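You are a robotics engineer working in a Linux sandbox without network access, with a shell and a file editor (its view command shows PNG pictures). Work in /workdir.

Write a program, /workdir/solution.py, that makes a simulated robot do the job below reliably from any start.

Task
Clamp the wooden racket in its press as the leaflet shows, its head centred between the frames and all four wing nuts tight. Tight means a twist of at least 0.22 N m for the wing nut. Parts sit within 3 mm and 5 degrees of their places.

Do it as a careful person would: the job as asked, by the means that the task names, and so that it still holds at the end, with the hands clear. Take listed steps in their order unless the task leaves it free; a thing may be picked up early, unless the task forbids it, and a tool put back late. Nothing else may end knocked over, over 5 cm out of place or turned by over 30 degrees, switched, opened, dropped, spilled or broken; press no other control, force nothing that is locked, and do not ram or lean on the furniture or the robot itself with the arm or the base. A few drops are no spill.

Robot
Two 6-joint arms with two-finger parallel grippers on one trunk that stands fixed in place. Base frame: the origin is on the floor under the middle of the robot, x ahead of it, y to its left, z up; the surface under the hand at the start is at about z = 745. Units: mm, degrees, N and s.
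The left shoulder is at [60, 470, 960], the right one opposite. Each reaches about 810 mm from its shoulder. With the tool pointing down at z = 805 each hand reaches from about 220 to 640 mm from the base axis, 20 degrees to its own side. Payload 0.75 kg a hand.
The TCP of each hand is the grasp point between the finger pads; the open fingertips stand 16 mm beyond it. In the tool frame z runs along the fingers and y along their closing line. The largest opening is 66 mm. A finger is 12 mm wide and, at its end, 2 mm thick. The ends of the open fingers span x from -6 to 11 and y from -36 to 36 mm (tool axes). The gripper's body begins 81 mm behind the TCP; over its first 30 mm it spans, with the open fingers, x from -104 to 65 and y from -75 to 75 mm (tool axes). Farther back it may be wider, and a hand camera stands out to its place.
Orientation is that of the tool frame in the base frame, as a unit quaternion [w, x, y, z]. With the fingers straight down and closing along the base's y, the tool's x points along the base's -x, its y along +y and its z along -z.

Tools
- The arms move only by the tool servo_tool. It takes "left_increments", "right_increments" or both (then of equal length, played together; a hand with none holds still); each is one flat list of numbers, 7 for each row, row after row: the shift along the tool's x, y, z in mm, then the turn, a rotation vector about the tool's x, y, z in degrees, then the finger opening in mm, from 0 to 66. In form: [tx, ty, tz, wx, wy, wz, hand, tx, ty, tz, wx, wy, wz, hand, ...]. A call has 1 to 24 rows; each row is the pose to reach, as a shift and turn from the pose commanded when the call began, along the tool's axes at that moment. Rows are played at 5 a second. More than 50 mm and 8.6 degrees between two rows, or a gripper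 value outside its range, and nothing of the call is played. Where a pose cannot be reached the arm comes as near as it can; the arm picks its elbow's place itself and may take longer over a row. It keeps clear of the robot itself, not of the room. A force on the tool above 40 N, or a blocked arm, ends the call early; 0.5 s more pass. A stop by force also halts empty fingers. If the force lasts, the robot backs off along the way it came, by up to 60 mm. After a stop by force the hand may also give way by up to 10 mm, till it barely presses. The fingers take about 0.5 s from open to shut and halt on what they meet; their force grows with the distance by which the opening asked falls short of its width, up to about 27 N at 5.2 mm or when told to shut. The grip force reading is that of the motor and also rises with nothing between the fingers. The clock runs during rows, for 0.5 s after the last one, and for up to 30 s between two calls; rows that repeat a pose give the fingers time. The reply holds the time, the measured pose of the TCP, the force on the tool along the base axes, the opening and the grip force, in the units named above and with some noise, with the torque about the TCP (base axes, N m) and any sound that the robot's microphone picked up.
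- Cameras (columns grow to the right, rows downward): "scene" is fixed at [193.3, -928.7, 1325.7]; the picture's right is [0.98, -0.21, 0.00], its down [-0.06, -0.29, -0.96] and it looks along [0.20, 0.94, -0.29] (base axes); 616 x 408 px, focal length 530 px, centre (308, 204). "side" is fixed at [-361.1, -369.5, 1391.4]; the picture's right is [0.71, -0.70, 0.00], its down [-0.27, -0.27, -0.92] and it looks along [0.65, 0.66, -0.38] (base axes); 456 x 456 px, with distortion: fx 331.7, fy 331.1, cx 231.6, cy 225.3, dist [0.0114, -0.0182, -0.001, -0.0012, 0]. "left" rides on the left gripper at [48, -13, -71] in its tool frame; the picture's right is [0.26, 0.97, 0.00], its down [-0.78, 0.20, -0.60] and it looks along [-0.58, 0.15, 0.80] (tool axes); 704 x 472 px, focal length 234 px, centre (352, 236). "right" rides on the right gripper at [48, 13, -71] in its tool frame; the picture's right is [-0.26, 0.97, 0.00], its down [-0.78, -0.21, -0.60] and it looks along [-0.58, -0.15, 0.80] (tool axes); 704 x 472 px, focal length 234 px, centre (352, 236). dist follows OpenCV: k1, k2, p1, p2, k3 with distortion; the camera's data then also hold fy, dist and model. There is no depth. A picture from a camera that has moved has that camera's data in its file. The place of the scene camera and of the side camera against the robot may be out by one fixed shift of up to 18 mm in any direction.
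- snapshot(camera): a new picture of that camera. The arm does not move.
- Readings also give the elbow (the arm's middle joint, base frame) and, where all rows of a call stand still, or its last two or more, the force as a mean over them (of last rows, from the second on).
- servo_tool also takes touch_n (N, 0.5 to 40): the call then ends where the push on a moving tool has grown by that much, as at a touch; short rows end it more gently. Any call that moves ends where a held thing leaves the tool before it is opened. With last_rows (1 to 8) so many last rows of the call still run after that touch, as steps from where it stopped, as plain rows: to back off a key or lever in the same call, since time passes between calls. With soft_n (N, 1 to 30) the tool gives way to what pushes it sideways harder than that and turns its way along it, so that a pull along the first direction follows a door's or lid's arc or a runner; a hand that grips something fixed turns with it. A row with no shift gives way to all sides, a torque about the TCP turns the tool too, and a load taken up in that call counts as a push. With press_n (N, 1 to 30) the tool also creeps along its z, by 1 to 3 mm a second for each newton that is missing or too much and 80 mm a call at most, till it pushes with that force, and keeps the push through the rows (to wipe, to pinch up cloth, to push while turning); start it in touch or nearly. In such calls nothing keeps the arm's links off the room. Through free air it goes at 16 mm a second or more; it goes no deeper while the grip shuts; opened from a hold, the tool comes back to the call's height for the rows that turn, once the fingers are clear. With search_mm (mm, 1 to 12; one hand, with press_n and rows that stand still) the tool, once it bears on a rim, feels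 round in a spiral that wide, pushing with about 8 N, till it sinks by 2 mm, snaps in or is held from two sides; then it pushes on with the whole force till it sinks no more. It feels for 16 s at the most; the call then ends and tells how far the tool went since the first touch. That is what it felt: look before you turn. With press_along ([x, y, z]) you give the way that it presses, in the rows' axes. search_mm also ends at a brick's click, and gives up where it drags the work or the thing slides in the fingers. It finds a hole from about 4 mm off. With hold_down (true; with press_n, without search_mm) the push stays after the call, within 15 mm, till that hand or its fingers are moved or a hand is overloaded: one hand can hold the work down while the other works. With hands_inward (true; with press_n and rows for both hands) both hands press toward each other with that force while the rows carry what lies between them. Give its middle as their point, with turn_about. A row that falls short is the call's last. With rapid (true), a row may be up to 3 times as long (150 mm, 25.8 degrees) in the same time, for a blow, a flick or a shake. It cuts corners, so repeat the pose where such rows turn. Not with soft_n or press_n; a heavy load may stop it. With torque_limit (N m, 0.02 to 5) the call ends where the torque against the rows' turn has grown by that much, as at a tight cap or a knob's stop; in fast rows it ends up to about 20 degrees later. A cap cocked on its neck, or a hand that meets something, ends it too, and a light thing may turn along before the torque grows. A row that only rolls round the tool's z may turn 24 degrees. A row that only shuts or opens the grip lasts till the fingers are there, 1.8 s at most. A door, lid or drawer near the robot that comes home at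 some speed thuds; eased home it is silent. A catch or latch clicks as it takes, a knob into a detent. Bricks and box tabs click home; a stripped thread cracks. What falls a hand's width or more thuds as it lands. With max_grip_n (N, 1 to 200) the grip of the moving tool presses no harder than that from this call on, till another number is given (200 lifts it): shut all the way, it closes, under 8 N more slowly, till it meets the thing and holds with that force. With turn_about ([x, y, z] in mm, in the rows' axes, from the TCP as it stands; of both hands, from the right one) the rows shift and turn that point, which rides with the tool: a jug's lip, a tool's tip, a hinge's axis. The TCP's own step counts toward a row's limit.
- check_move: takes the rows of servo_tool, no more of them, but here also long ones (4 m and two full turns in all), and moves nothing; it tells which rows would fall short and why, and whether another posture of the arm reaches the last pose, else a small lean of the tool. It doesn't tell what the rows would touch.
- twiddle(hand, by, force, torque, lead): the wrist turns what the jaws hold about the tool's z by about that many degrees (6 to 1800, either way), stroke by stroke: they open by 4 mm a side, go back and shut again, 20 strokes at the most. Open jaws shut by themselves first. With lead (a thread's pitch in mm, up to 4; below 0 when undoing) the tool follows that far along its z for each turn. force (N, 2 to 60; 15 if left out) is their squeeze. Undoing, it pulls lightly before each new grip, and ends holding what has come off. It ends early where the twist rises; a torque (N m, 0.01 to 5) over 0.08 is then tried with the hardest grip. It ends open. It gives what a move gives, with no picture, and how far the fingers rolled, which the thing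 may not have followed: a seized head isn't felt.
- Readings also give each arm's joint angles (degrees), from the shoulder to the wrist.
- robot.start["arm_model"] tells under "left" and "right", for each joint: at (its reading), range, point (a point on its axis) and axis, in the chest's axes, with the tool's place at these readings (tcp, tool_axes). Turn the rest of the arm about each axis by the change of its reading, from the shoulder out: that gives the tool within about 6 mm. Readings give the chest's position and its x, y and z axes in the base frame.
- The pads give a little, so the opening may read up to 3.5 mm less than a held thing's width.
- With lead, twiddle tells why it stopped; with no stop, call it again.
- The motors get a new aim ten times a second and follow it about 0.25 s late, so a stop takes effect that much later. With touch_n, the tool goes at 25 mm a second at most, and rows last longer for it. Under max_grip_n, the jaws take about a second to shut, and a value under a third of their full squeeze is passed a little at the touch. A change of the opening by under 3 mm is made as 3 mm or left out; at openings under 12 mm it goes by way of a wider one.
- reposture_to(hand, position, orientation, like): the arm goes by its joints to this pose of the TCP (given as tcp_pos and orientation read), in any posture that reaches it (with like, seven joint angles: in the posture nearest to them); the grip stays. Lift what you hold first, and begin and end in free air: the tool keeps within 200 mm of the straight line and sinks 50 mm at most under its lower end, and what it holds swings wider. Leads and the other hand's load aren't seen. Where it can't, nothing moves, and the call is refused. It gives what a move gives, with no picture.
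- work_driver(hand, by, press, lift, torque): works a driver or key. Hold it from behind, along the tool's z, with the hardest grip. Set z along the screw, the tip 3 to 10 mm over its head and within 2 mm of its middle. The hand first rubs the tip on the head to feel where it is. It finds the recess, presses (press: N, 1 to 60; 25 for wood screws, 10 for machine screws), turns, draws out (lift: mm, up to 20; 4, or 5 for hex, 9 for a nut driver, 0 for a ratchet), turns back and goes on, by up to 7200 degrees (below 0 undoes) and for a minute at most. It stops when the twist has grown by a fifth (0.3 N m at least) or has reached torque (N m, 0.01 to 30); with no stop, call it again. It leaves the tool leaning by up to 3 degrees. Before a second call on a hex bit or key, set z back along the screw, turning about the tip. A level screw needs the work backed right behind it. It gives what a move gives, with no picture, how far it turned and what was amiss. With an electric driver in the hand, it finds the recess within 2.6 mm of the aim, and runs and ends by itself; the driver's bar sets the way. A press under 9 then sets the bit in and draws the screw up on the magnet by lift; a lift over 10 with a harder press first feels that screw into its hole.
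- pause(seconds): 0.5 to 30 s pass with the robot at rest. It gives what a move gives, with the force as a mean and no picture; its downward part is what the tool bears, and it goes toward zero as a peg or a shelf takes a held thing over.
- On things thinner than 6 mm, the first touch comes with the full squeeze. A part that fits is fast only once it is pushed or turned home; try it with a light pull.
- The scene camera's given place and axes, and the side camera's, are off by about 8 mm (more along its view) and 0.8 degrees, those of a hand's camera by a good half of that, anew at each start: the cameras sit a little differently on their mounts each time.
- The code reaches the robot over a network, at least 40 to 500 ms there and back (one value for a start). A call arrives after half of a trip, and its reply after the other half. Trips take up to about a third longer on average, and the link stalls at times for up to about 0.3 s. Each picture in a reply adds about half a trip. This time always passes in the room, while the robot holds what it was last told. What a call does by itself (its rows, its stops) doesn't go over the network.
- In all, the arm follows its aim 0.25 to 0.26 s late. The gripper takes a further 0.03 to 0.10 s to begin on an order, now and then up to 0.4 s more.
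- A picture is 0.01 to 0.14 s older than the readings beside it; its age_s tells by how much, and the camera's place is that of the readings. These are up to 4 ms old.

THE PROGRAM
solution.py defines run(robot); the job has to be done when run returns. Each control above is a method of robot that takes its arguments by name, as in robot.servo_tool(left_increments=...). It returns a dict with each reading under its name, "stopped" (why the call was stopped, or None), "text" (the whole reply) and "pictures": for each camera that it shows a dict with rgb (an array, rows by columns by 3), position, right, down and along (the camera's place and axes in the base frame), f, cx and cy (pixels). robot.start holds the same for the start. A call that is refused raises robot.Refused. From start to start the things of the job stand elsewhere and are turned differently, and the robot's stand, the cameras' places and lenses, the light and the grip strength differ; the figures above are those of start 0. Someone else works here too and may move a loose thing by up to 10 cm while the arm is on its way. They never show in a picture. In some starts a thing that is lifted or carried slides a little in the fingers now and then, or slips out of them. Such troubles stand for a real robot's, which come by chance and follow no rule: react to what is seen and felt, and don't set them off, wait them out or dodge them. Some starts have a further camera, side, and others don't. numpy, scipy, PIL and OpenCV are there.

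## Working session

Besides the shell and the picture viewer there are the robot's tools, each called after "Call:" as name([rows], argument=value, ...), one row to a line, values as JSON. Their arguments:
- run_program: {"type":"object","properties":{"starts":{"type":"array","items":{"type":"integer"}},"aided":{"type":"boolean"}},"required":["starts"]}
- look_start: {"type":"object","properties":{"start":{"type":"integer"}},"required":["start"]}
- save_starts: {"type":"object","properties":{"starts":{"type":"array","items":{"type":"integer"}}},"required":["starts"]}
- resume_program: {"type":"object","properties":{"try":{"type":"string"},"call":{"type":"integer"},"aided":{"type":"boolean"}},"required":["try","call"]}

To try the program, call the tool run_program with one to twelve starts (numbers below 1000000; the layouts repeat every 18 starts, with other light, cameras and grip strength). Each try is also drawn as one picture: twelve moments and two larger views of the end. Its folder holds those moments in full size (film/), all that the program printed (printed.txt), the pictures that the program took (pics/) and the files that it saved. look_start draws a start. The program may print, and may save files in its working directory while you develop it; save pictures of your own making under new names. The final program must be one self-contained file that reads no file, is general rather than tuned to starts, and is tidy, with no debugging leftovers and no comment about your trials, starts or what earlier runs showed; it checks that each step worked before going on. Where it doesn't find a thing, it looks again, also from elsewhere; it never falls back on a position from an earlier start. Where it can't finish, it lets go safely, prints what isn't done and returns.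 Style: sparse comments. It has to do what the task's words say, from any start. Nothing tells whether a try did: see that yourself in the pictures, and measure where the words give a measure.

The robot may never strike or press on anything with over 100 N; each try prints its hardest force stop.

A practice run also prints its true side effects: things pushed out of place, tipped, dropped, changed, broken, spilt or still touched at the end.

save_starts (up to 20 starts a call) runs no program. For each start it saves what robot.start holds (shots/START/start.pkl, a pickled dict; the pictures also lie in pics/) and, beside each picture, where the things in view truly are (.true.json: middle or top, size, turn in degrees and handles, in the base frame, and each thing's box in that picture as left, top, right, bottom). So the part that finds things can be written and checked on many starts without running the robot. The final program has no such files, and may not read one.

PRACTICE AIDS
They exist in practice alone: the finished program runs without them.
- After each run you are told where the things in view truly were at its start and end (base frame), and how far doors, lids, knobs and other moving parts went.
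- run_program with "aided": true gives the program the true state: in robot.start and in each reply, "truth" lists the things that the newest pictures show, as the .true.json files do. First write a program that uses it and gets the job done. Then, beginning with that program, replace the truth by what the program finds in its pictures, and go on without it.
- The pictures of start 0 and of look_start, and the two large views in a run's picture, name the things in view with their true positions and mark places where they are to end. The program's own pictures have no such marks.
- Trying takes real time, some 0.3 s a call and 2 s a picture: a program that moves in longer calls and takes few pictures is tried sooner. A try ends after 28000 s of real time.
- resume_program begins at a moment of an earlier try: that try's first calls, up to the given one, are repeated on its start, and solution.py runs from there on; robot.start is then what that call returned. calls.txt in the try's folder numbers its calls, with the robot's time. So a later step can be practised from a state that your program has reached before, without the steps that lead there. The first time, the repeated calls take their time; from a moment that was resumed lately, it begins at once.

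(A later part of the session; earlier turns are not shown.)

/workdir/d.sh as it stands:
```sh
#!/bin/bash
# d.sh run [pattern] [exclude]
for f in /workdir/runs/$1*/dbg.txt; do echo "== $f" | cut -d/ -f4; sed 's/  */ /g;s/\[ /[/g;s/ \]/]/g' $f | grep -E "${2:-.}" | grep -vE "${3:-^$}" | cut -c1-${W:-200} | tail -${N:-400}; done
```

```bash
cd /workdir; cp -r src src_038; ls runs/038_start39; cat runs/038_start32/printed.txt | cut -c1-200 | head; ./d.sh 038 'TROUBLE|TEXT' 'torque grew' | cut -c1-130; N=1 ./d.sh 038 'REL' | grep -v ^038 | cut -c1-130
```

```text
calls.txt
dbg.txt
film
film.png
log.pkl
pics
printed.txt
solution.py
state_100.pkl
state_1268.pkl
state_159.pkl
state_231.pkl
state_295.pkl
state_357.pkl
state_388.pkl
state_42.pkl
state_420.pkl
state_424.pkl
state_487.pkl
state_713.pkl
state_787.pkl
state_840.pkl
state_940.pkl
038_start19
038_start21
[77] TROUBLE slip_on the spacer is no longer there
[522] TROUBLE slip_on the washer has turned in the fingers
038_start24
038_start25
038_start26
038_start28
[338] TROUBLE fit_top something is in the way of the top frame
[596] TROUBLE slip_on the washer has turned in the fingers
038_start29
038_start32
038_start33
038_start37
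[107] TROUBLE slip_on the spacer is no longer there
038_start39
[748] TEXT servo_tool stops so far: 1, the hardest at 40 N
[749] TEXT servo_tool stops so far: 1, the hardest at 40 N
[750] TEXT servo_tool stops so far: 1, the hardest at 40 N
[751] TEXT servo_tool stops so far: 1, the hardest at 40 N
[752] TEXT servo_tool stops so far: 1, the hardest at 40 N
[753] TEXT servo_tool stops so far: 1, the hardest at 40 N
[754] TEXT servo_tool stops so far: 1, the hardest at 40 N
[755] TEXT servo_tool stops so far: 1, the hardest at 40 N
[756] TEXT servo_tool stops so far: 1, the hardest at 40 N
[757] TEXT servo_tool stops so far: 1, the hardest at 40 N
[759] TEXT servo_tool stops so far: 1, the hardest at 40 N
[760] TEXT servo_tool stops so far: 1, the hardest at 40 N
[762] TEXT servo_tool stops so far: 1, the hardest at 40 N
[764] TEXT servo_tool stops so far: 1, the hardest at 40 N
[765] TEXT servo_tool stops so far: 1, the hardest at 40 N
[766] TEXT servo_tool stops so far: 1, the hardest at 40 N
[767] TEXT servo_tool stops so far: 1, the hardest at 40 N
[768] TEXT servo_tool stops so far: 1, the hardest at 40 N
[769] TEXT servo_tool stops so far: 1, the hardest at 40 N
[770] TEXT servo_tool stops so far: 1, the hardest at 40 N
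[771] TEXT servo_tool stops so far: 1, the hardest at 40 N
[772] TEXT servo_tool stops so far: 1, the hardest at 40 N
[773] TEXT servo_tool stops so far: 1, the hardest at 40 N
[774] TEXT servo_tool stops so far: 1, the hardest at 40 N
[776] TEXT servo_tool stops so far: 1, the hardest at 40 N
[777] TEXT servo_tool stops so far: 1, the hardest at 40 N
[778] TEXT servo_tool stops so far: 1, the hardest at 40 N
[780] TEXT servo_tool stops so far: 1, the hardest at 40 N
[782] TEXT servo_tool stops so far: 1, the hardest at 40 N
[783] TEXT servo_tool stops so far: 1, the hardest at 40 N
[784] TEXT servo_tool stops so far: 1, the hardest at 40 N
[786] TEXT servo_tool stops so far: 1, the hardest at 40 N
[788] TEXT servo_tool stops so far: 1, the hardest at 40 N
[789] TEXT servo_tool stops so far: 1, the hardest at 40 N
[790] TEXT servo_tool stops so far: 1, the hardest at 40 N
[791] TEXT servo_tool stops so far: 1, the hardest at 40 N
[793] TEXT servo_tool stops so far: 1, the hardest at 40 N
[794] TEXT servo_tool stops so far: 1, the hardest at 40 N
[795] TEXT servo_tool stops so far: 1, the hardest at 40 N
[796] TEXT servo_tool stops so far: 1, the hardest at 40 N
[797] TEXT servo_tool stops so far: 1, the hardest at 40 N
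[799] TEXT servo_tool stops so far: 1, the hardest at 40 N
[800] TEXT servo_tool stops so far: 1, the hardest at 40 N
[801] TEXT servo_tool stops so far: 1, the hardest at 40 N
[802] TEXT servo_tool stops so far: 1, the hardest at 40 N
[803] TEXT servo_tool stops so far: 1, the hardest at 40 N
[804] TEXT servo_tool stops so far: 1, the hardest at 40 N
[805] TEXT servo_tool stops so far: 1, the hardest at 40 N
[807] TEXT servo_tool stops so far: 1, the hardest at 40 N
[808] TEXT servo_tool stops so far: 1, the hardest at 40 N
[809] TEXT servo_tool stops so far: 1, the hardest at 40 N
[810] TEXT servo_tool stops so far: 1, the hardest at 40 N
[812] TEXT servo_tool stops so far: 1, the hardest at 40 N
[813] TEXT servo_tool stops so far: 1, the hardest at 40 N
[814] TEXT servo_tool stops so far: 1, the hardest at 40 N
[815] TEXT servo_tool stops so far: 1, the hardest at 40 N
[816] TEXT servo_tool stops so far: 1, the hardest at 40 N
[817] TEXT servo_tool stops so far: 1, the hardest at 40 N
[818] TEXT servo_tool stops so far: 1, the hardest at 40 N
[819] TEXT servo_tool stops so far: 1, the hardest at 40 N
[820] TEXT servo_tool stops so far: 1, the hardest at 40 N
[822] TEXT servo_tool stops so far: 1, the hardest at 40 N
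[823] TEXT servo_tool stops so far: 1, the hardest at 40 N
[825] TEXT servo_tool stops so far: 1, the hardest at 40 N
[827] TEXT servo_tool stops so far: 1, the hardest at 40 N
[828] TEXT servo_tool stops so far: 1, the hardest at 40 N
[829] TEXT servo_tool stops so far: 1, the hardest at 40 N
[830] TEXT servo_tool stops so far: 1, the hardest at 40 N
[831] TEXT servo_tool stops so far: 1, the hardest at 40 N
[833] TEXT servo_tool stops so far: 1, the hardest at 40 N
[835] TEXT servo_tool stops so far: 1, the hardest at 40 N
[836] TEXT servo_tool stops so far: 1, the hardest at 40 N
[837] TEXT servo_tool stops so far: 1, the hardest at 40 N
[839] TEXT servo_tool stops so far: 1, the hardest at 40 N
[841] TEXT servo_tool stops so far: 1, the hardest at 40 N
[842] TEXT servo_tool stops so far: 1, the hardest at 40 N
[843] TEXT servo_tool stops so far: 1, the hardest at 40 N
[845] TEXT servo_tool stops so far: 1, the hardest at 40 N
[847] TEXT servo_tool stops so far: 1, the hardest at 40 N
[849] TEXT servo_tool stops so far: 1, the hardest at 40 N
[850] TEXT servo_tool stops so far: 1, the hardest at 40 N
[852] TEXT servo_tool stops so far: 1, the hardest at 40 N
[853] TEXT servo_tool stops so far: 1, the hardest at 40 N
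[855] TEXT servo_tool stops so far: 1, the hardest at 40 N
[856] TEXT servo_tool stops so far: 1, the hardest at 40 N
[857] TEXT servo_tool stops so far: 1, the hardest at 40 N
[858] TEXT servo_tool stops so far: 1, the hardest at 40 N
[859] TEXT servo_tool stops so far: 1, the hardest at 40 N
[861] TEXT servo_tool stops so far: 1, the hardest at 40 N
[862] TEXT servo_tool stops so far: 1, the hardest at 40 N
[863] TEXT servo_tool stops so far: 1, the hardest at 40 N
[864] TEXT servo_tool stops so far: 1, the hardest at 40 N
[865] TEXT servo_tool stops so far: 1, the hardest at 40 N
[866] TEXT servo_tool stops so far: 1, the hardest at 40 N
[867] TEXT servo_tool stops so far: 1, the hardest at 40 N
[869] TEXT servo_tool stops so far: 1, the hardest at 40 N
[870] TEXT servo_tool stops so far: 1, the hardest at 40 N
[871] TEXT servo_tool stops so far: 1, the hardest at 40 N
[872] TEXT servo_tool stops so far: 1, the hardest at 40 N
[874] TEXT servo_tool stops so far: 1, the hardest at 40 N
[875] TEXT servo_tool stops so far: 1, the hardest at 40 N
[876] TEXT servo_tool stops so far: 1, the hardest at 40 N
[877] TEXT servo_tool stops so far: 1, the hardest at 40 N
[878] TEXT servo_tool stops so far: 1, the hardest at 40 N
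[879] TEXT servo_tool stops so far: 1, the hardest at 40 N
[880] TEXT servo_tool stops so far: 1, the hardest at 40 N
[882] TEXT servo_tool stops so far: 1, the hardest at 40 N
[883] TEXT servo_tool stops so far: 1, the hardest at 40 N
[884] TEXT servo_tool stops so far: 1, the hardest at 40 N
[886] TEXT servo_tool stops so far: 1, the hardest at 40 N
[888] TEXT servo_tool stops so far: 1, the hardest at 40 N
[889] TEXT servo_tool stops so far: 1, the hardest at 40 N
[890] TEXT servo_tool stops so far: 1, the hardest at 40 N
[891] TEXT servo_tool stops so far: 1, the hardest at 40 N
[892] TEXT servo_tool stops so far: 1, the hardest at 40 N
[894] TEXT servo_tool stops so far: 1, the hardest at 40 N
[895] TEXT servo_tool stops so far: 1, the hardest at 40 N
[896] TEXT servo_tool stops so far: 1, the hardest at 40 N
[897] TEXT servo_tool stops so far: 1, the hardest at 40 N
[898] TEXT servo_tool stops so far: 1, the hardest at 40 N
[899] TEXT servo_tool stops so far: 1, the hardest at 40 N
[900] TEXT servo_tool stops so far: 1, the hardest at 40 N
[901] TEXT servo_tool stops so far: 1, the hardest at 40 N
[902] TEXT servo_tool stops so far: 1, the hardest at 40 N
[903] TEXT servo_tool stops so far: 1, the hardest at 40 N
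[904] TEXT servo_tool stops so far: 1, the hardest at 40 N
[905] TEXT servo_tool stops so far: 1, the hardest at 40 N
[906] TEXT servo_tool stops so far: 1, the hardest at 40 N
[907] TEXT servo_tool stops so far: 1, the hardest at 40 N
[908] TEXT servo_tool stops so far: 1, the hardest at 40 N
[909] TEXT servo_tool stops so far: 1, the hardest at 40 N
[910] TEXT servo_tool stops so far: 1, the hardest at 40 N
[911] TEXT servo_tool stops so far: 1, the hardest at 40 N
[912] TEXT servo_tool stops so far: 1, the hardest at 40 N
[913] TEXT servo_tool stops so far: 1, the hardest at 40 N
[914] TEXT servo_tool stops so far: 1, the hardest at 40 N
[915] TEXT servo_tool stops so far: 1, the hardest at 40 N
[916] TEXT servo_tool stops so far: 1, the hardest at 40 N
[917] TEXT servo_tool stops so far: 1, the hardest at 40 N
[918] TEXT servo_tool stops so far: 1, the hardest at 40 N
[919] TEXT servo_tool stops so far: 1, the hardest at 40 N
[920] TEXT servo_tool stops so far: 1, the hardest at 40 N
[921] TEXT servo_tool stops so far: 1, the hardest at 40 N
[922] TEXT servo_tool stops so far: 1, the hardest at 40 N
[923] TEXT servo_tool stops so far: 1, the hardest at 40 N
[924] TEXT servo_tool stops so far: 1, the hardest at 40 N
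[925] TEXT servo_tool stops so far: 1, the hardest at 40 N
[926] TEXT servo_tool stops so far: 1, the hardest at 40 N
[927] TEXT servo_tool stops so far: 1, the hardest at 40 N
[928] TEXT servo_tool stops so far: 1, the hardest at 40 N
[929] TEXT servo_tool stops so far: 1, the hardest at 40 N
[930] TEXT servo_tool stops so far: 1, the hardest at 40 N
[931] TEXT servo_tool stops so far: 1, the hardest at 40 N
[932] TEXT servo_tool stops so far: 1, the hardest at 40 N
[933] TEXT servo_tool stops so far: 1, the hardest at 40 N
[934] TEXT servo_tool stops so far: 1, the hardest at 40 N
[935] TEXT servo_tool stops so far: 1, the hardest at 40 N
[936] TEXT servo_tool stops so far: 1, the hardest at 40 N
[937] TEXT servo_tool stops so far: 1, the hardest at 40 N
[939] TEXT servo_tool stops so far: 1, the hardest at 40 N
[941] TEXT servo_tool stops so far: 1, the hardest at 40 N
[942] TEXT servo_tool stops so far: 1, the hardest at 40 N
[944] TEXT servo_tool stops so far: 1, the hardest at 40 N
[945] TEXT servo_tool stops so far: 1, the hardest at 40 N
[946] TEXT servo_tool stops so far: 1, the hardest at 40 N
[947] TEXT servo_tool stops so far: 1, the hardest at 40 N
[948] TEXT servo_tool stops so far: 1, the hardest at 40 N
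[950] TEXT servo_tool stops so far: 1, the hardest at 40 N
[951] TEXT servo_tool stops so far: 1, the hardest at 40 N
[952] TEXT servo_tool stops so far: 1, the hardest at 40 N
[953] TEXT servo_tool stops so far: 1, the hardest at 40 N
[954] TEXT servo_tool stops so far: 1, the hardest at 40 N
[955] TEXT servo_tool stops so far: 1, the hardest at 40 N
[956] TEXT servo_tool stops so far: 1, the hardest at 40 N
[958] TEXT servo_tool stops so far: 1, the hardest at 40 N
[959] TEXT servo_tool stops so far: 1, the hardest at 40 N
[960] TEXT servo_tool stops so far: 1, the hardest at 40 N
[961] TEXT servo_tool stops so far: 1, the hardest at 40 N
[962] TEXT servo_tool stops so far: 1, the hardest at 40 N
[964] TEXT servo_tool stops so far: 1, the hardest at 40 N
[965] TEXT servo_tool stops so far: 1, the hardest at 40 N
[966] TEXT servo_tool stops so far: 1, the hardest at 40 N
[967] TEXT servo_tool stops so far: 1, the hardest at 40 N
[968] TEXT servo_tool stops so far: 1, the hardest at 40 N
[969] TEXT servo_tool stops so far: 1, the hardest at 40 N
[970] TEXT servo_tool stops so far: 1, the hardest at 40 N
[972] TEXT servo_tool stops so far: 1, the hardest at 40 N
[973] TEXT servo_tool stops so far: 1, the hardest at 40 N
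[974] TEXT servo_tool stops so far: 1, the hardest at 40 N
[976] TEXT servo_tool stops so far: 1, the hardest at 40 N
[978] TEXT servo_tool stops so far: 1, the hardest at 40 N
[979] TEXT servo_tool stops so far: 1, the hardest at 40 N
[980] TEXT servo_tool stops so far: 1, the hardest at 40 N
[982] TEXT servo_tool stops so far: 1, the hardest at 40 N
[983] TEXT servo_tool stops so far: 1, the hardest at 40 N
[984] TEXT servo_tool stops so far: 1, the hardest at 40 N
[985] TEXT servo_tool stops so far: 1, the hardest at 40 N
[986] TEXT servo_tool stops so far: 1, the hardest at 40 N
[987] TEXT servo_tool stops so far: 1, the hardest at 40 N
[988] TEXT servo_tool stops so far: 1, the hardest at 40 N
[989] TEXT servo_tool stops so far: 1, the hardest at 40 N
[990] TEXT servo_tool stops so far: 1, the hardest at 40 N
[991] TEXT servo_tool stops so far: 1, the hardest at 40 N
[992] TEXT servo_tool stops so far: 1, the hardest at 40 N
[993] TEXT servo_tool stops so far: 1, the hardest at 40 N
[994] TEXT servo_tool stops so far: 1, the hardest at 40 N
[995] TEXT servo_tool stops so far: 1, the hardest at 40 N
[996] TEXT servo_tool stops so far: 1, the hardest at 40 N
[997] TEXT servo_tool stops so far: 1, the hardest at 40 N
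[998] TEXT servo_tool stops so far: 1, the hardest at 40 N
[999] TEXT servo_tool stops so far: 1, the hardest at 40 N
[1000] TEXT servo_tool stops so far: 1, the hardest at 40 N
[1001] TEXT servo_tool stops so far: 1, the hardest at 40 N
[1002] TEXT servo_tool stops so far: 1, the hardest at 40 N
[1003] TEXT servo_tool stops so far: 1, the hardest at 40 N
[1004] TEXT servo_tool stops so far: 1, the hardest at 40 N
[1005] TEXT servo_tool stops so far: 1, the hardest at 40 N
[1006] TEXT servo_tool stops so far: 1, the hardest at 40 N
[1007] TEXT servo_tool stops so far: 1, the hardest at 40 N
[1008] TEXT servo_tool stops so far: 1, the hardest at 40 N
[1009] TEXT servo_tool stops so far: 1, the hardest at 40 N
[1010] TEXT servo_tool stops so far: 1, the hardest at 40 N
[1011] TEXT servo_tool stops so far: 1, the hardest at 40 N
[1012] TEXT servo_tool stops so far: 1, the hardest at 40 N
[1013] TEXT servo_tool stops so far: 1, the hardest at 40 N
[1014] TEXT servo_tool stops so far: 1, the hardest at 40 N
[1015] TEXT servo_tool stops so far: 1, the hardest at 40 N
[1016] TEXT servo_tool stops so far: 1, the hardest at 40 N
[1017] TEXT servo_tool stops so far: 1, the hardest at 40 N
[1018] TEXT servo_tool stops so far: 1, the hardest at 40 N
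[1019] TEXT servo_tool stops so far: 1, the hardest at 40 N
[1020] TEXT servo_tool stops so far: 1, the hardest at 40 N
[1021] TEXT servo_tool stops so far: 1, the hardest at 40 N
[1022] TEXT servo_tool stops so far: 1, the hardest at 40 N
[1023] TEXT servo_tool stops so far: 1, the hardest at 40 N
[1024] TEXT servo_tool stops so far: 1, the hardest at 40 N
[1025] TEXT servo_tool stops so far: 1, the hardest at 40 N
[1027] TEXT servo_tool stops so far: 1, the hardest at 40 N
[1029] TEXT servo_tool stops so far: 1, the hardest at 40 N
[1030] TEXT servo_tool stops so far: 1, the hardest at 40 N
[1032] TEXT servo_tool stops so far: 1, the hardest at 40 N
[1034] TEXT servo_tool stops so far: 1, the hardest at 40 N
[1036] TEXT servo_tool stops so far: 1, the hardest at 40 N
[1037] TEXT servo_tool stops so far: 1, the hardest at 40 N
[1039] TEXT servo_tool stops so far: 1, the hardest at 40 N
[1041] TEXT servo_tool stops so far: 1, the hardest at 40 N
[1043] TEXT servo_tool stops so far: 1, the hardest at 40 N
[1044] TEXT servo_tool stops so far: 1, the hardest at 40 N
[1046] TEXT servo_tool stops so far: 1, the hardest at 40 N
[1048] TEXT servo_tool stops so far: 1, the hardest at 40 N
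[1050] TEXT servo_tool stops so far: 1, the hardest at 40 N
[1051] TEXT servo_tool stops so far: 1, the hardest at 40 N
[1052] TROUBLE start_nut a wing nut is not on its stud
[1053] TEXT servo_tool stops so far: 1, the hardest at 40 N
[1055] TEXT servo_tool stops so far: 1, the hardest at 40 N
[1057] TEXT servo_tool stops so far: 1, the hardest at 40 N
[1058] TEXT servo_tool stops so far: 1, the hardest at 40 N
[1060] TEXT servo_tool stops so far: 1, the hardest at 40 N
[1062] TEXT servo_tool stops so far: 1, the hardest at 40 N
[1064] TEXT servo_tool stops so far: 1, the hardest at 40 N
[1065] TEXT servo_tool stops so far: 1, the hardest at 40 N
[1067] TEXT servo_tool stops so far: 1, the hardest at 40 N
[1069] TEXT servo_tool stops so far: 1, the hardest at 40 N
[1071] TEXT servo_tool stops so far: 1, the hardest at 40 N
[1072] TEXT servo_tool stops so far: 1, the hardest at 40 N
[1074] TEXT servo_tool stops so far: 1, the hardest at 40 N
[1076] TEXT servo_tool stops so far: 1, the hardest at 40 N
[1078] TEXT servo_tool stops so far: 1, the hardest at 40 N
[1079] TEXT servo_tool stops so far: 1, the hardest at 40 N
[1081] TEXT servo_tool stops so far: 1, the hardest at 40 N
[1082] TEXT servo_tool stops so far: 1, the hardest at 40 N
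[1084] TEXT servo_tool stops so far: 1, the hardest at 40 N
[1086] TEXT servo_tool stops so far: 1, the hardest at 40 N
[1088] TEXT servo_tool stops so far: 1, the hardest at 40 N
[1089] TEXT servo_tool stops so far: 1, the hardest at 40 N
[1091] TEXT servo_tool stops so far: 1, the hardest at 40 N
[1092] TEXT servo_tool stops so far: 1, the hardest at 40 N
[1094] TEXT servo_tool stops so far: 1, the hardest at 40 N
[1096] TEXT servo_tool stops so far: 1, the hardest at 40 N
[1097] TEXT servo_tool stops so far: 1, the hardest at 40 N
[1099] TEXT servo_tool stops so far: 1, the hardest at 40 N
[1100] TEXT servo_tool stops so far: 1, the hardest at 40 N
[1101] TEXT servo_tool stops so far: 1, the hardest at 40 N
[1103] TEXT servo_tool stops so far: 1, the hardest at 40 N
[1104] TEXT servo_tool stops so far: 1, the hardest at 40 N
[1105] TEXT servo_tool stops so far: 2, the hardest at 42 N
[1105] TEXT servo_tool stopped in row 6 (left hand): the force on the tool passed its limit at 42 N (the readings are from after t
[1105] TROUBLE start_nut the left arm was stopped: stopped in row 6 (left hand): the force on the tool passed its limit at 42 N (t
[1106] TEXT servo_tool stops so far: 2, the hardest at 42 N
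[1107] TEXT servo_tool stops so far: 2, the hardest at 42 N
[1109] TEXT servo_tool stops so far: 2, the hardest at 42 N
[1111] TEXT servo_tool stops so far: 2, the hardest at 42 N
[1112] TEXT servo_tool stops so far: 2, the hardest at 42 N
[1114] TEXT servo_tool stops so far: 2, the hardest at 42 N
[1116] TEXT servo_tool stops so far: 2, the hardest at 42 N
[1118] TEXT servo_tool stops so far: 2, the hardest at 42 N
[1119] TEXT servo_tool stops so far: 2, the hardest at 42 N
[1121] TEXT servo_tool stops so far: 2, the hardest at 42 N
[1123] TEXT servo_tool stops so far: 2, the hardest at 42 N
[1125] TEXT servo_tool stops so far: 2, the hardest at 42 N
[1126] TEXT servo_tool stops so far: 2, the hardest at 42 N
[1128] TEXT servo_tool stops so far: 2, the hardest at 42 N
[1130] TEXT servo_tool stops so far: 2, the hardest at 42 N
[1132] TEXT servo_tool stops so far: 2, the hardest at 42 N
[1133] TEXT servo_tool stops so far: 2, the hardest at 42 N
[1135] TEXT servo_tool stops so far: 2, the hardest at 42 N
[1136] TEXT servo_tool stops so far: 2, the hardest at 42 N
[1138] TEXT servo_tool stops so far: 2, the hardest at 42 N
[1140] TEXT servo_tool stops so far: 2, the hardest at 42 N
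[1142] TEXT servo_tool stops so far: 2, the hardest at 42 N
[1143] TEXT servo_tool stops so far: 2, the hardest at 42 N
[1145] TEXT servo_tool stops so far: 2, the hardest at 42 N
[1146] TEXT servo_tool stops so far: 2, the hardest at 42 N
[1148] TEXT servo_tool stops so far: 2, the hardest at 42 N
[1150] TEXT servo_tool stops so far: 2, the hardest at 42 N
[1151] TEXT servo_tool stops so far: 2, the hardest at 42 N
[1153] TEXT servo_tool stops so far: 2, the hardest at 42 N
[1154] TEXT servo_tool stops so far: 2, the hardest at 42 N
[1155] TEXT servo_tool stops so far: 2, the hardest at 42 N
[1157] TEXT servo_tool stops so far: 2, the hardest at 42 N
[1158] TEXT servo_tool stops so far: 2, the hardest at 42 N
[1159] TEXT servo_tool stops so far: 3, the hardest at 46 N
[1159] TEXT servo_tool stopped in row 6 (left hand): the force on the tool passed its limit at 46 N (the readings are from after t
[1159] TROUBLE start_nut the left arm was stopped: stopped in row 6 (left hand): the force on the tool passed its limit at 46 N (t
[1160] TEXT servo_tool stops so far: 3, the hardest at 46 N
[1161] TEXT servo_tool stops so far: 3, the hardest at 46 N
[1163] TEXT servo_tool stops so far: 3, the hardest at 46 N
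[1165] TEXT servo_tool stops so far: 3, the hardest at 46 N
[1166] TEXT servo_tool stops so far: 3, the hardest at 46 N
[1168] TEXT servo_tool stops so far: 3, the hardest at 46 N
[1170] TEXT servo_tool stops so far: 3, the hardest at 46 N
[1172] TEXT servo_tool stops so far: 3, the hardest at 46 N
[1173] TEXT servo_tool stops so far: 3, the hardest at 46 N
[1175] TEXT servo_tool stops so far: 3, the hardest at 46 N
[1177] TEXT servo_tool stops so far: 3, the hardest at 46 N
[1179] TEXT servo_tool stops so far: 3, the hardest at 46 N
[1180] TEXT servo_tool stops so far: 3, the hardest at 46 N
[1182] TEXT servo_tool stops so far: 3, the hardest at 46 N
[1184] TEXT servo_tool stops so far: 3, the hardest at 46 N
[1186] TEXT servo_tool stops so far: 3, the hardest at 46 N
[1187] TEXT servo_tool stops so far: 3, the hardest at 46 N
[1189] TEXT servo_tool stops so far: 3, the hardest at 46 N
[1190] TEXT servo_tool stops so far: 3, the hardest at 46 N
[1192] TEXT servo_tool stops so far: 3, the hardest at 46 N
[1194] TEXT servo_tool stops so far: 3, the hardest at 46 N
[1196] TEXT servo_tool stops so far: 3, the hardest at 46 N
[1197] TEXT servo_tool stops so far: 3, the hardest at 46 N
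[1199] TEXT servo_tool stops so far: 3, the hardest at 46 N
[1200] TEXT servo_tool stops so far: 3, the hardest at 46 N
[1202] TEXT servo_tool stops so far: 3, the hardest at 46 N
[1204] TEXT servo_tool stops so far: 3, the hardest at 46 N
[1205] TEXT servo_tool stops so far: 3, the hardest at 46 N
[1207] TEXT servo_tool stops so far: 3, the hardest at 46 N
[1208] TEXT servo_tool stops so far: 3, the hardest at 46 N
[1209] TEXT servo_tool stops so far: 3, the hardest at 46 N
[1211] TEXT servo_tool stops so far: 3, the hardest at 46 N
[1212] TEXT servo_tool stops so far: 3, the hardest at 46 N
[1213] TEXT servo_tool stops so far: 4, the hardest at 46 N
[1213] TEXT servo_tool stopped in row 6 (left hand): the force on the tool passed its limit at 46 N (the readings are from after t
[1213] TROUBLE start_nut the left arm was stopped: stopped in row 6 (left hand): the force on the tool passed its limit at 46 N (t
[1214] TEXT servo_tool stops so far: 4, the hardest at 46 N
[1215] TEXT servo_tool stops so far: 4, the hardest at 46 N
[1217] TEXT servo_tool stops so far: 4, the hardest at 46 N
[1219] TEXT servo_tool stops so far: 4, the hardest at 46 N
[1220] TEXT servo_tool stops so far: 4, the hardest at 46 N
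[1222] TEXT servo_tool stops so far: 4, the hardest at 46 N
[1224] TEXT servo_tool stops so far: 4, the hardest at 46 N
[1226] TEXT servo_tool stops so far: 4, the hardest at 46 N
[1227] TEXT servo_tool stops so far: 4, the hardest at 46 N
[1229] TEXT servo_tool stops so far: 4, the hardest at 46 N
[1231] TEXT servo_tool stops so far: 4, the hardest at 46 N
[1233] TEXT servo_tool stops so far: 4, the hardest at 46 N
[1234] TEXT servo_tool stops so far: 4, the hardest at 46 N
[1236] TEXT servo_tool stops so far: 4, the hardest at 46 N
[1238] TEXT servo_tool stops so far: 4, the hardest at 46 N
[1240] TEXT servo_tool stops so far: 4, the hardest at 46 N
[1241] TEXT servo_tool stops so far: 4, the hardest at 46 N
[1243] TEXT servo_tool stops so far: 4, the hardest at 46 N
[1244] TEXT servo_tool stops so far: 4, the hardest at 46 N
[1246] TEXT servo_tool stops so far: 4, the hardest at 46 N
[1248] TEXT servo_tool stops so far: 4, the hardest at 46 N
[1250] TEXT servo_tool stops so far: 4, the hardest at 46 N
[1251] TEXT servo_tool stops so far: 4, the hardest at 46 N
[1253] TEXT servo_tool stops so far: 4, the hardest at 46 N
[1254] TEXT servo_tool stops so far: 4, the hardest at 46 N
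[1256] TEXT servo_tool stops so far: 4, the hardest at 46 N
[1258] TEXT servo_tool stops so far: 4, the hardest at 46 N
[1259] TEXT servo_tool stops so far: 4, the hardest at 46 N
[1261] TEXT servo_tool stops so far: 4, the hardest at 46 N
[1262] TEXT servo_tool stops so far: 4, the hardest at 46 N
[1263] TEXT servo_tool stops so far: 4, the hardest at 46 N
[1265] TEXT servo_tool stops so far: 4, the hardest at 46 N
[1266] TEXT servo_tool stops so far: 4, the hardest at 46 N
[1267] TEXT servo_tool stops so far: 5, the hardest at 46 N
[1267] TEXT servo_tool stopped in row 4 (left hand): the force on the tool passed its limit at 40 N (the readings are from after t
[1267] TROUBLE start_nut the left arm was stopped: stopped in row 4 (left hand): the force on the tool passed its limit at 40 N (t
[1268] TEXT servo_tool stops so far: 5, the hardest at 46 N
[1269] TEXT servo_tool stops so far: 5, the hardest at 46 N
[1270] TEXT servo_tool stops so far: 5, the hardest at 46 N
[1271] TEXT servo_tool stops so far: 5, the hardest at 46 N
038_start46
[1395] REL [521.4 165.46 -3.42] racket [1.17 0.31 0.65] top [0.72 0.11 -0.08]
[1543] REL [465.49 164.75 -2.94] racket [1.11 -0.72 0.04] top [0.15 0.16 -0.21]
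[1157] REL [417.02 365.93 -3.99] racket [0.69 0.18 0.06] top [-0.38 -0.48 -0.37]
[1370] REL [512.53 317.98 -1.04] racket [0.36 -0.72 0.83] top [-0.57 0.1 0.24]
[1146] REL [480.82 359.37 -5.74] racket [-1.44 -0.3 0.1] top [-0.8 0.63 -0.18]
[1468] REL [520.68 158.02 -1.58] racket [-0.48 -1.02 0.17] top [-0.83 0.35 0.13]
[1144] REL [467.87 319.1 -4.24] racket [0.24 -0.08 0.3] top [-0.14 0.12 -0.01]
[1375] REL [449.47 204.65 -1.7] racket [0.28 -0.91 0.] top [2.31 -1.24 -0.07]
[1198] REL [520.86 254.58 -1.21] racket [-0.98 0.78 -0.07] top [-0.04 0.34 -0.2]
[1396] REL [519.65 169.51 -1.6] racket [-0.29 -0. -0.04] top [-1.15 0.49 -0.02]
[424] REL [457.83 277.12 -1.73] racket [0.14 -1.08 0.44] top [-0.63 0.52 -0.03]
[1347] REL [528.87 150.2 1.19] racket [0.86 -0.39 0.62] top [-0.52 0.11 0.07]
```

```bash
cd /workdir && ls && wc -l src/*.py && cat d.sh g.sh
```

```text
an0.py
an1.py
an10.py
an11.py
an12.py
an13.py
an14.py
an15.py
an16.py
an17.py
an18.py
an19.py
an2.py
an20.py
an21.py
an22.py
an23.py
an3.py
an4.py
an5.py
an6.py
an7.py
an8.py
an9.py
build.py
d.sh
dev.py
e1.py
e2.py
e3.py
e4.py
e5.py
e6.py
ed.py
fit0.pkl
fit1.pkl
fit3.pkl
g.sh
lib.py
mont.py
nl.py
pics
plot.py
runs
shots
solution.py
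src
src_032
src_036
src_038
start0
t1.py
t2.py
t3.py
t4.py
t5.py
t_mc.py
t_mc2.py
t_nut.py
t_off1.py
t_press.py
t_scan.py
t_top.py
test_a.py
test_b.py
test_c.py
tw.py
v
vis0.py
x0.py
   344 src/a_core.py
   507 src/b_shot.py
   208 src/c_parts.py
   101 src/d_survey.py
    69 src/dbg.py
   116 src/e_bench.py
   161 src/f_hand.py
   725 src/j_job.py
  2231 total
#!/bin/bash
# d.sh run [pattern] [exclude]
for f in /workdir/runs/$1*/dbg.txt; do echo "== $f" | cut -d/ -f4; sed 's/  */ /g;s/\[ /[/g;s/ \]/]/g' $f | grep -E "${2:-.}" | grep -vE "${3:-^$}" | cut -c1-${W:-200} | tail -${N:-400}; done
g () { sed 's/  */ /g;s/\[ /[/g;s/ \]/]/g' runs/$1*_start$2/dbg.txt | awk -v a=$3 -v b=$4 '{n=substr($1,2)+0} n>=a&&n<=b' | grep -E "${5:-.}" | grep -vE "${6:-^$}" | cut -c1-${W:-130}; }
```

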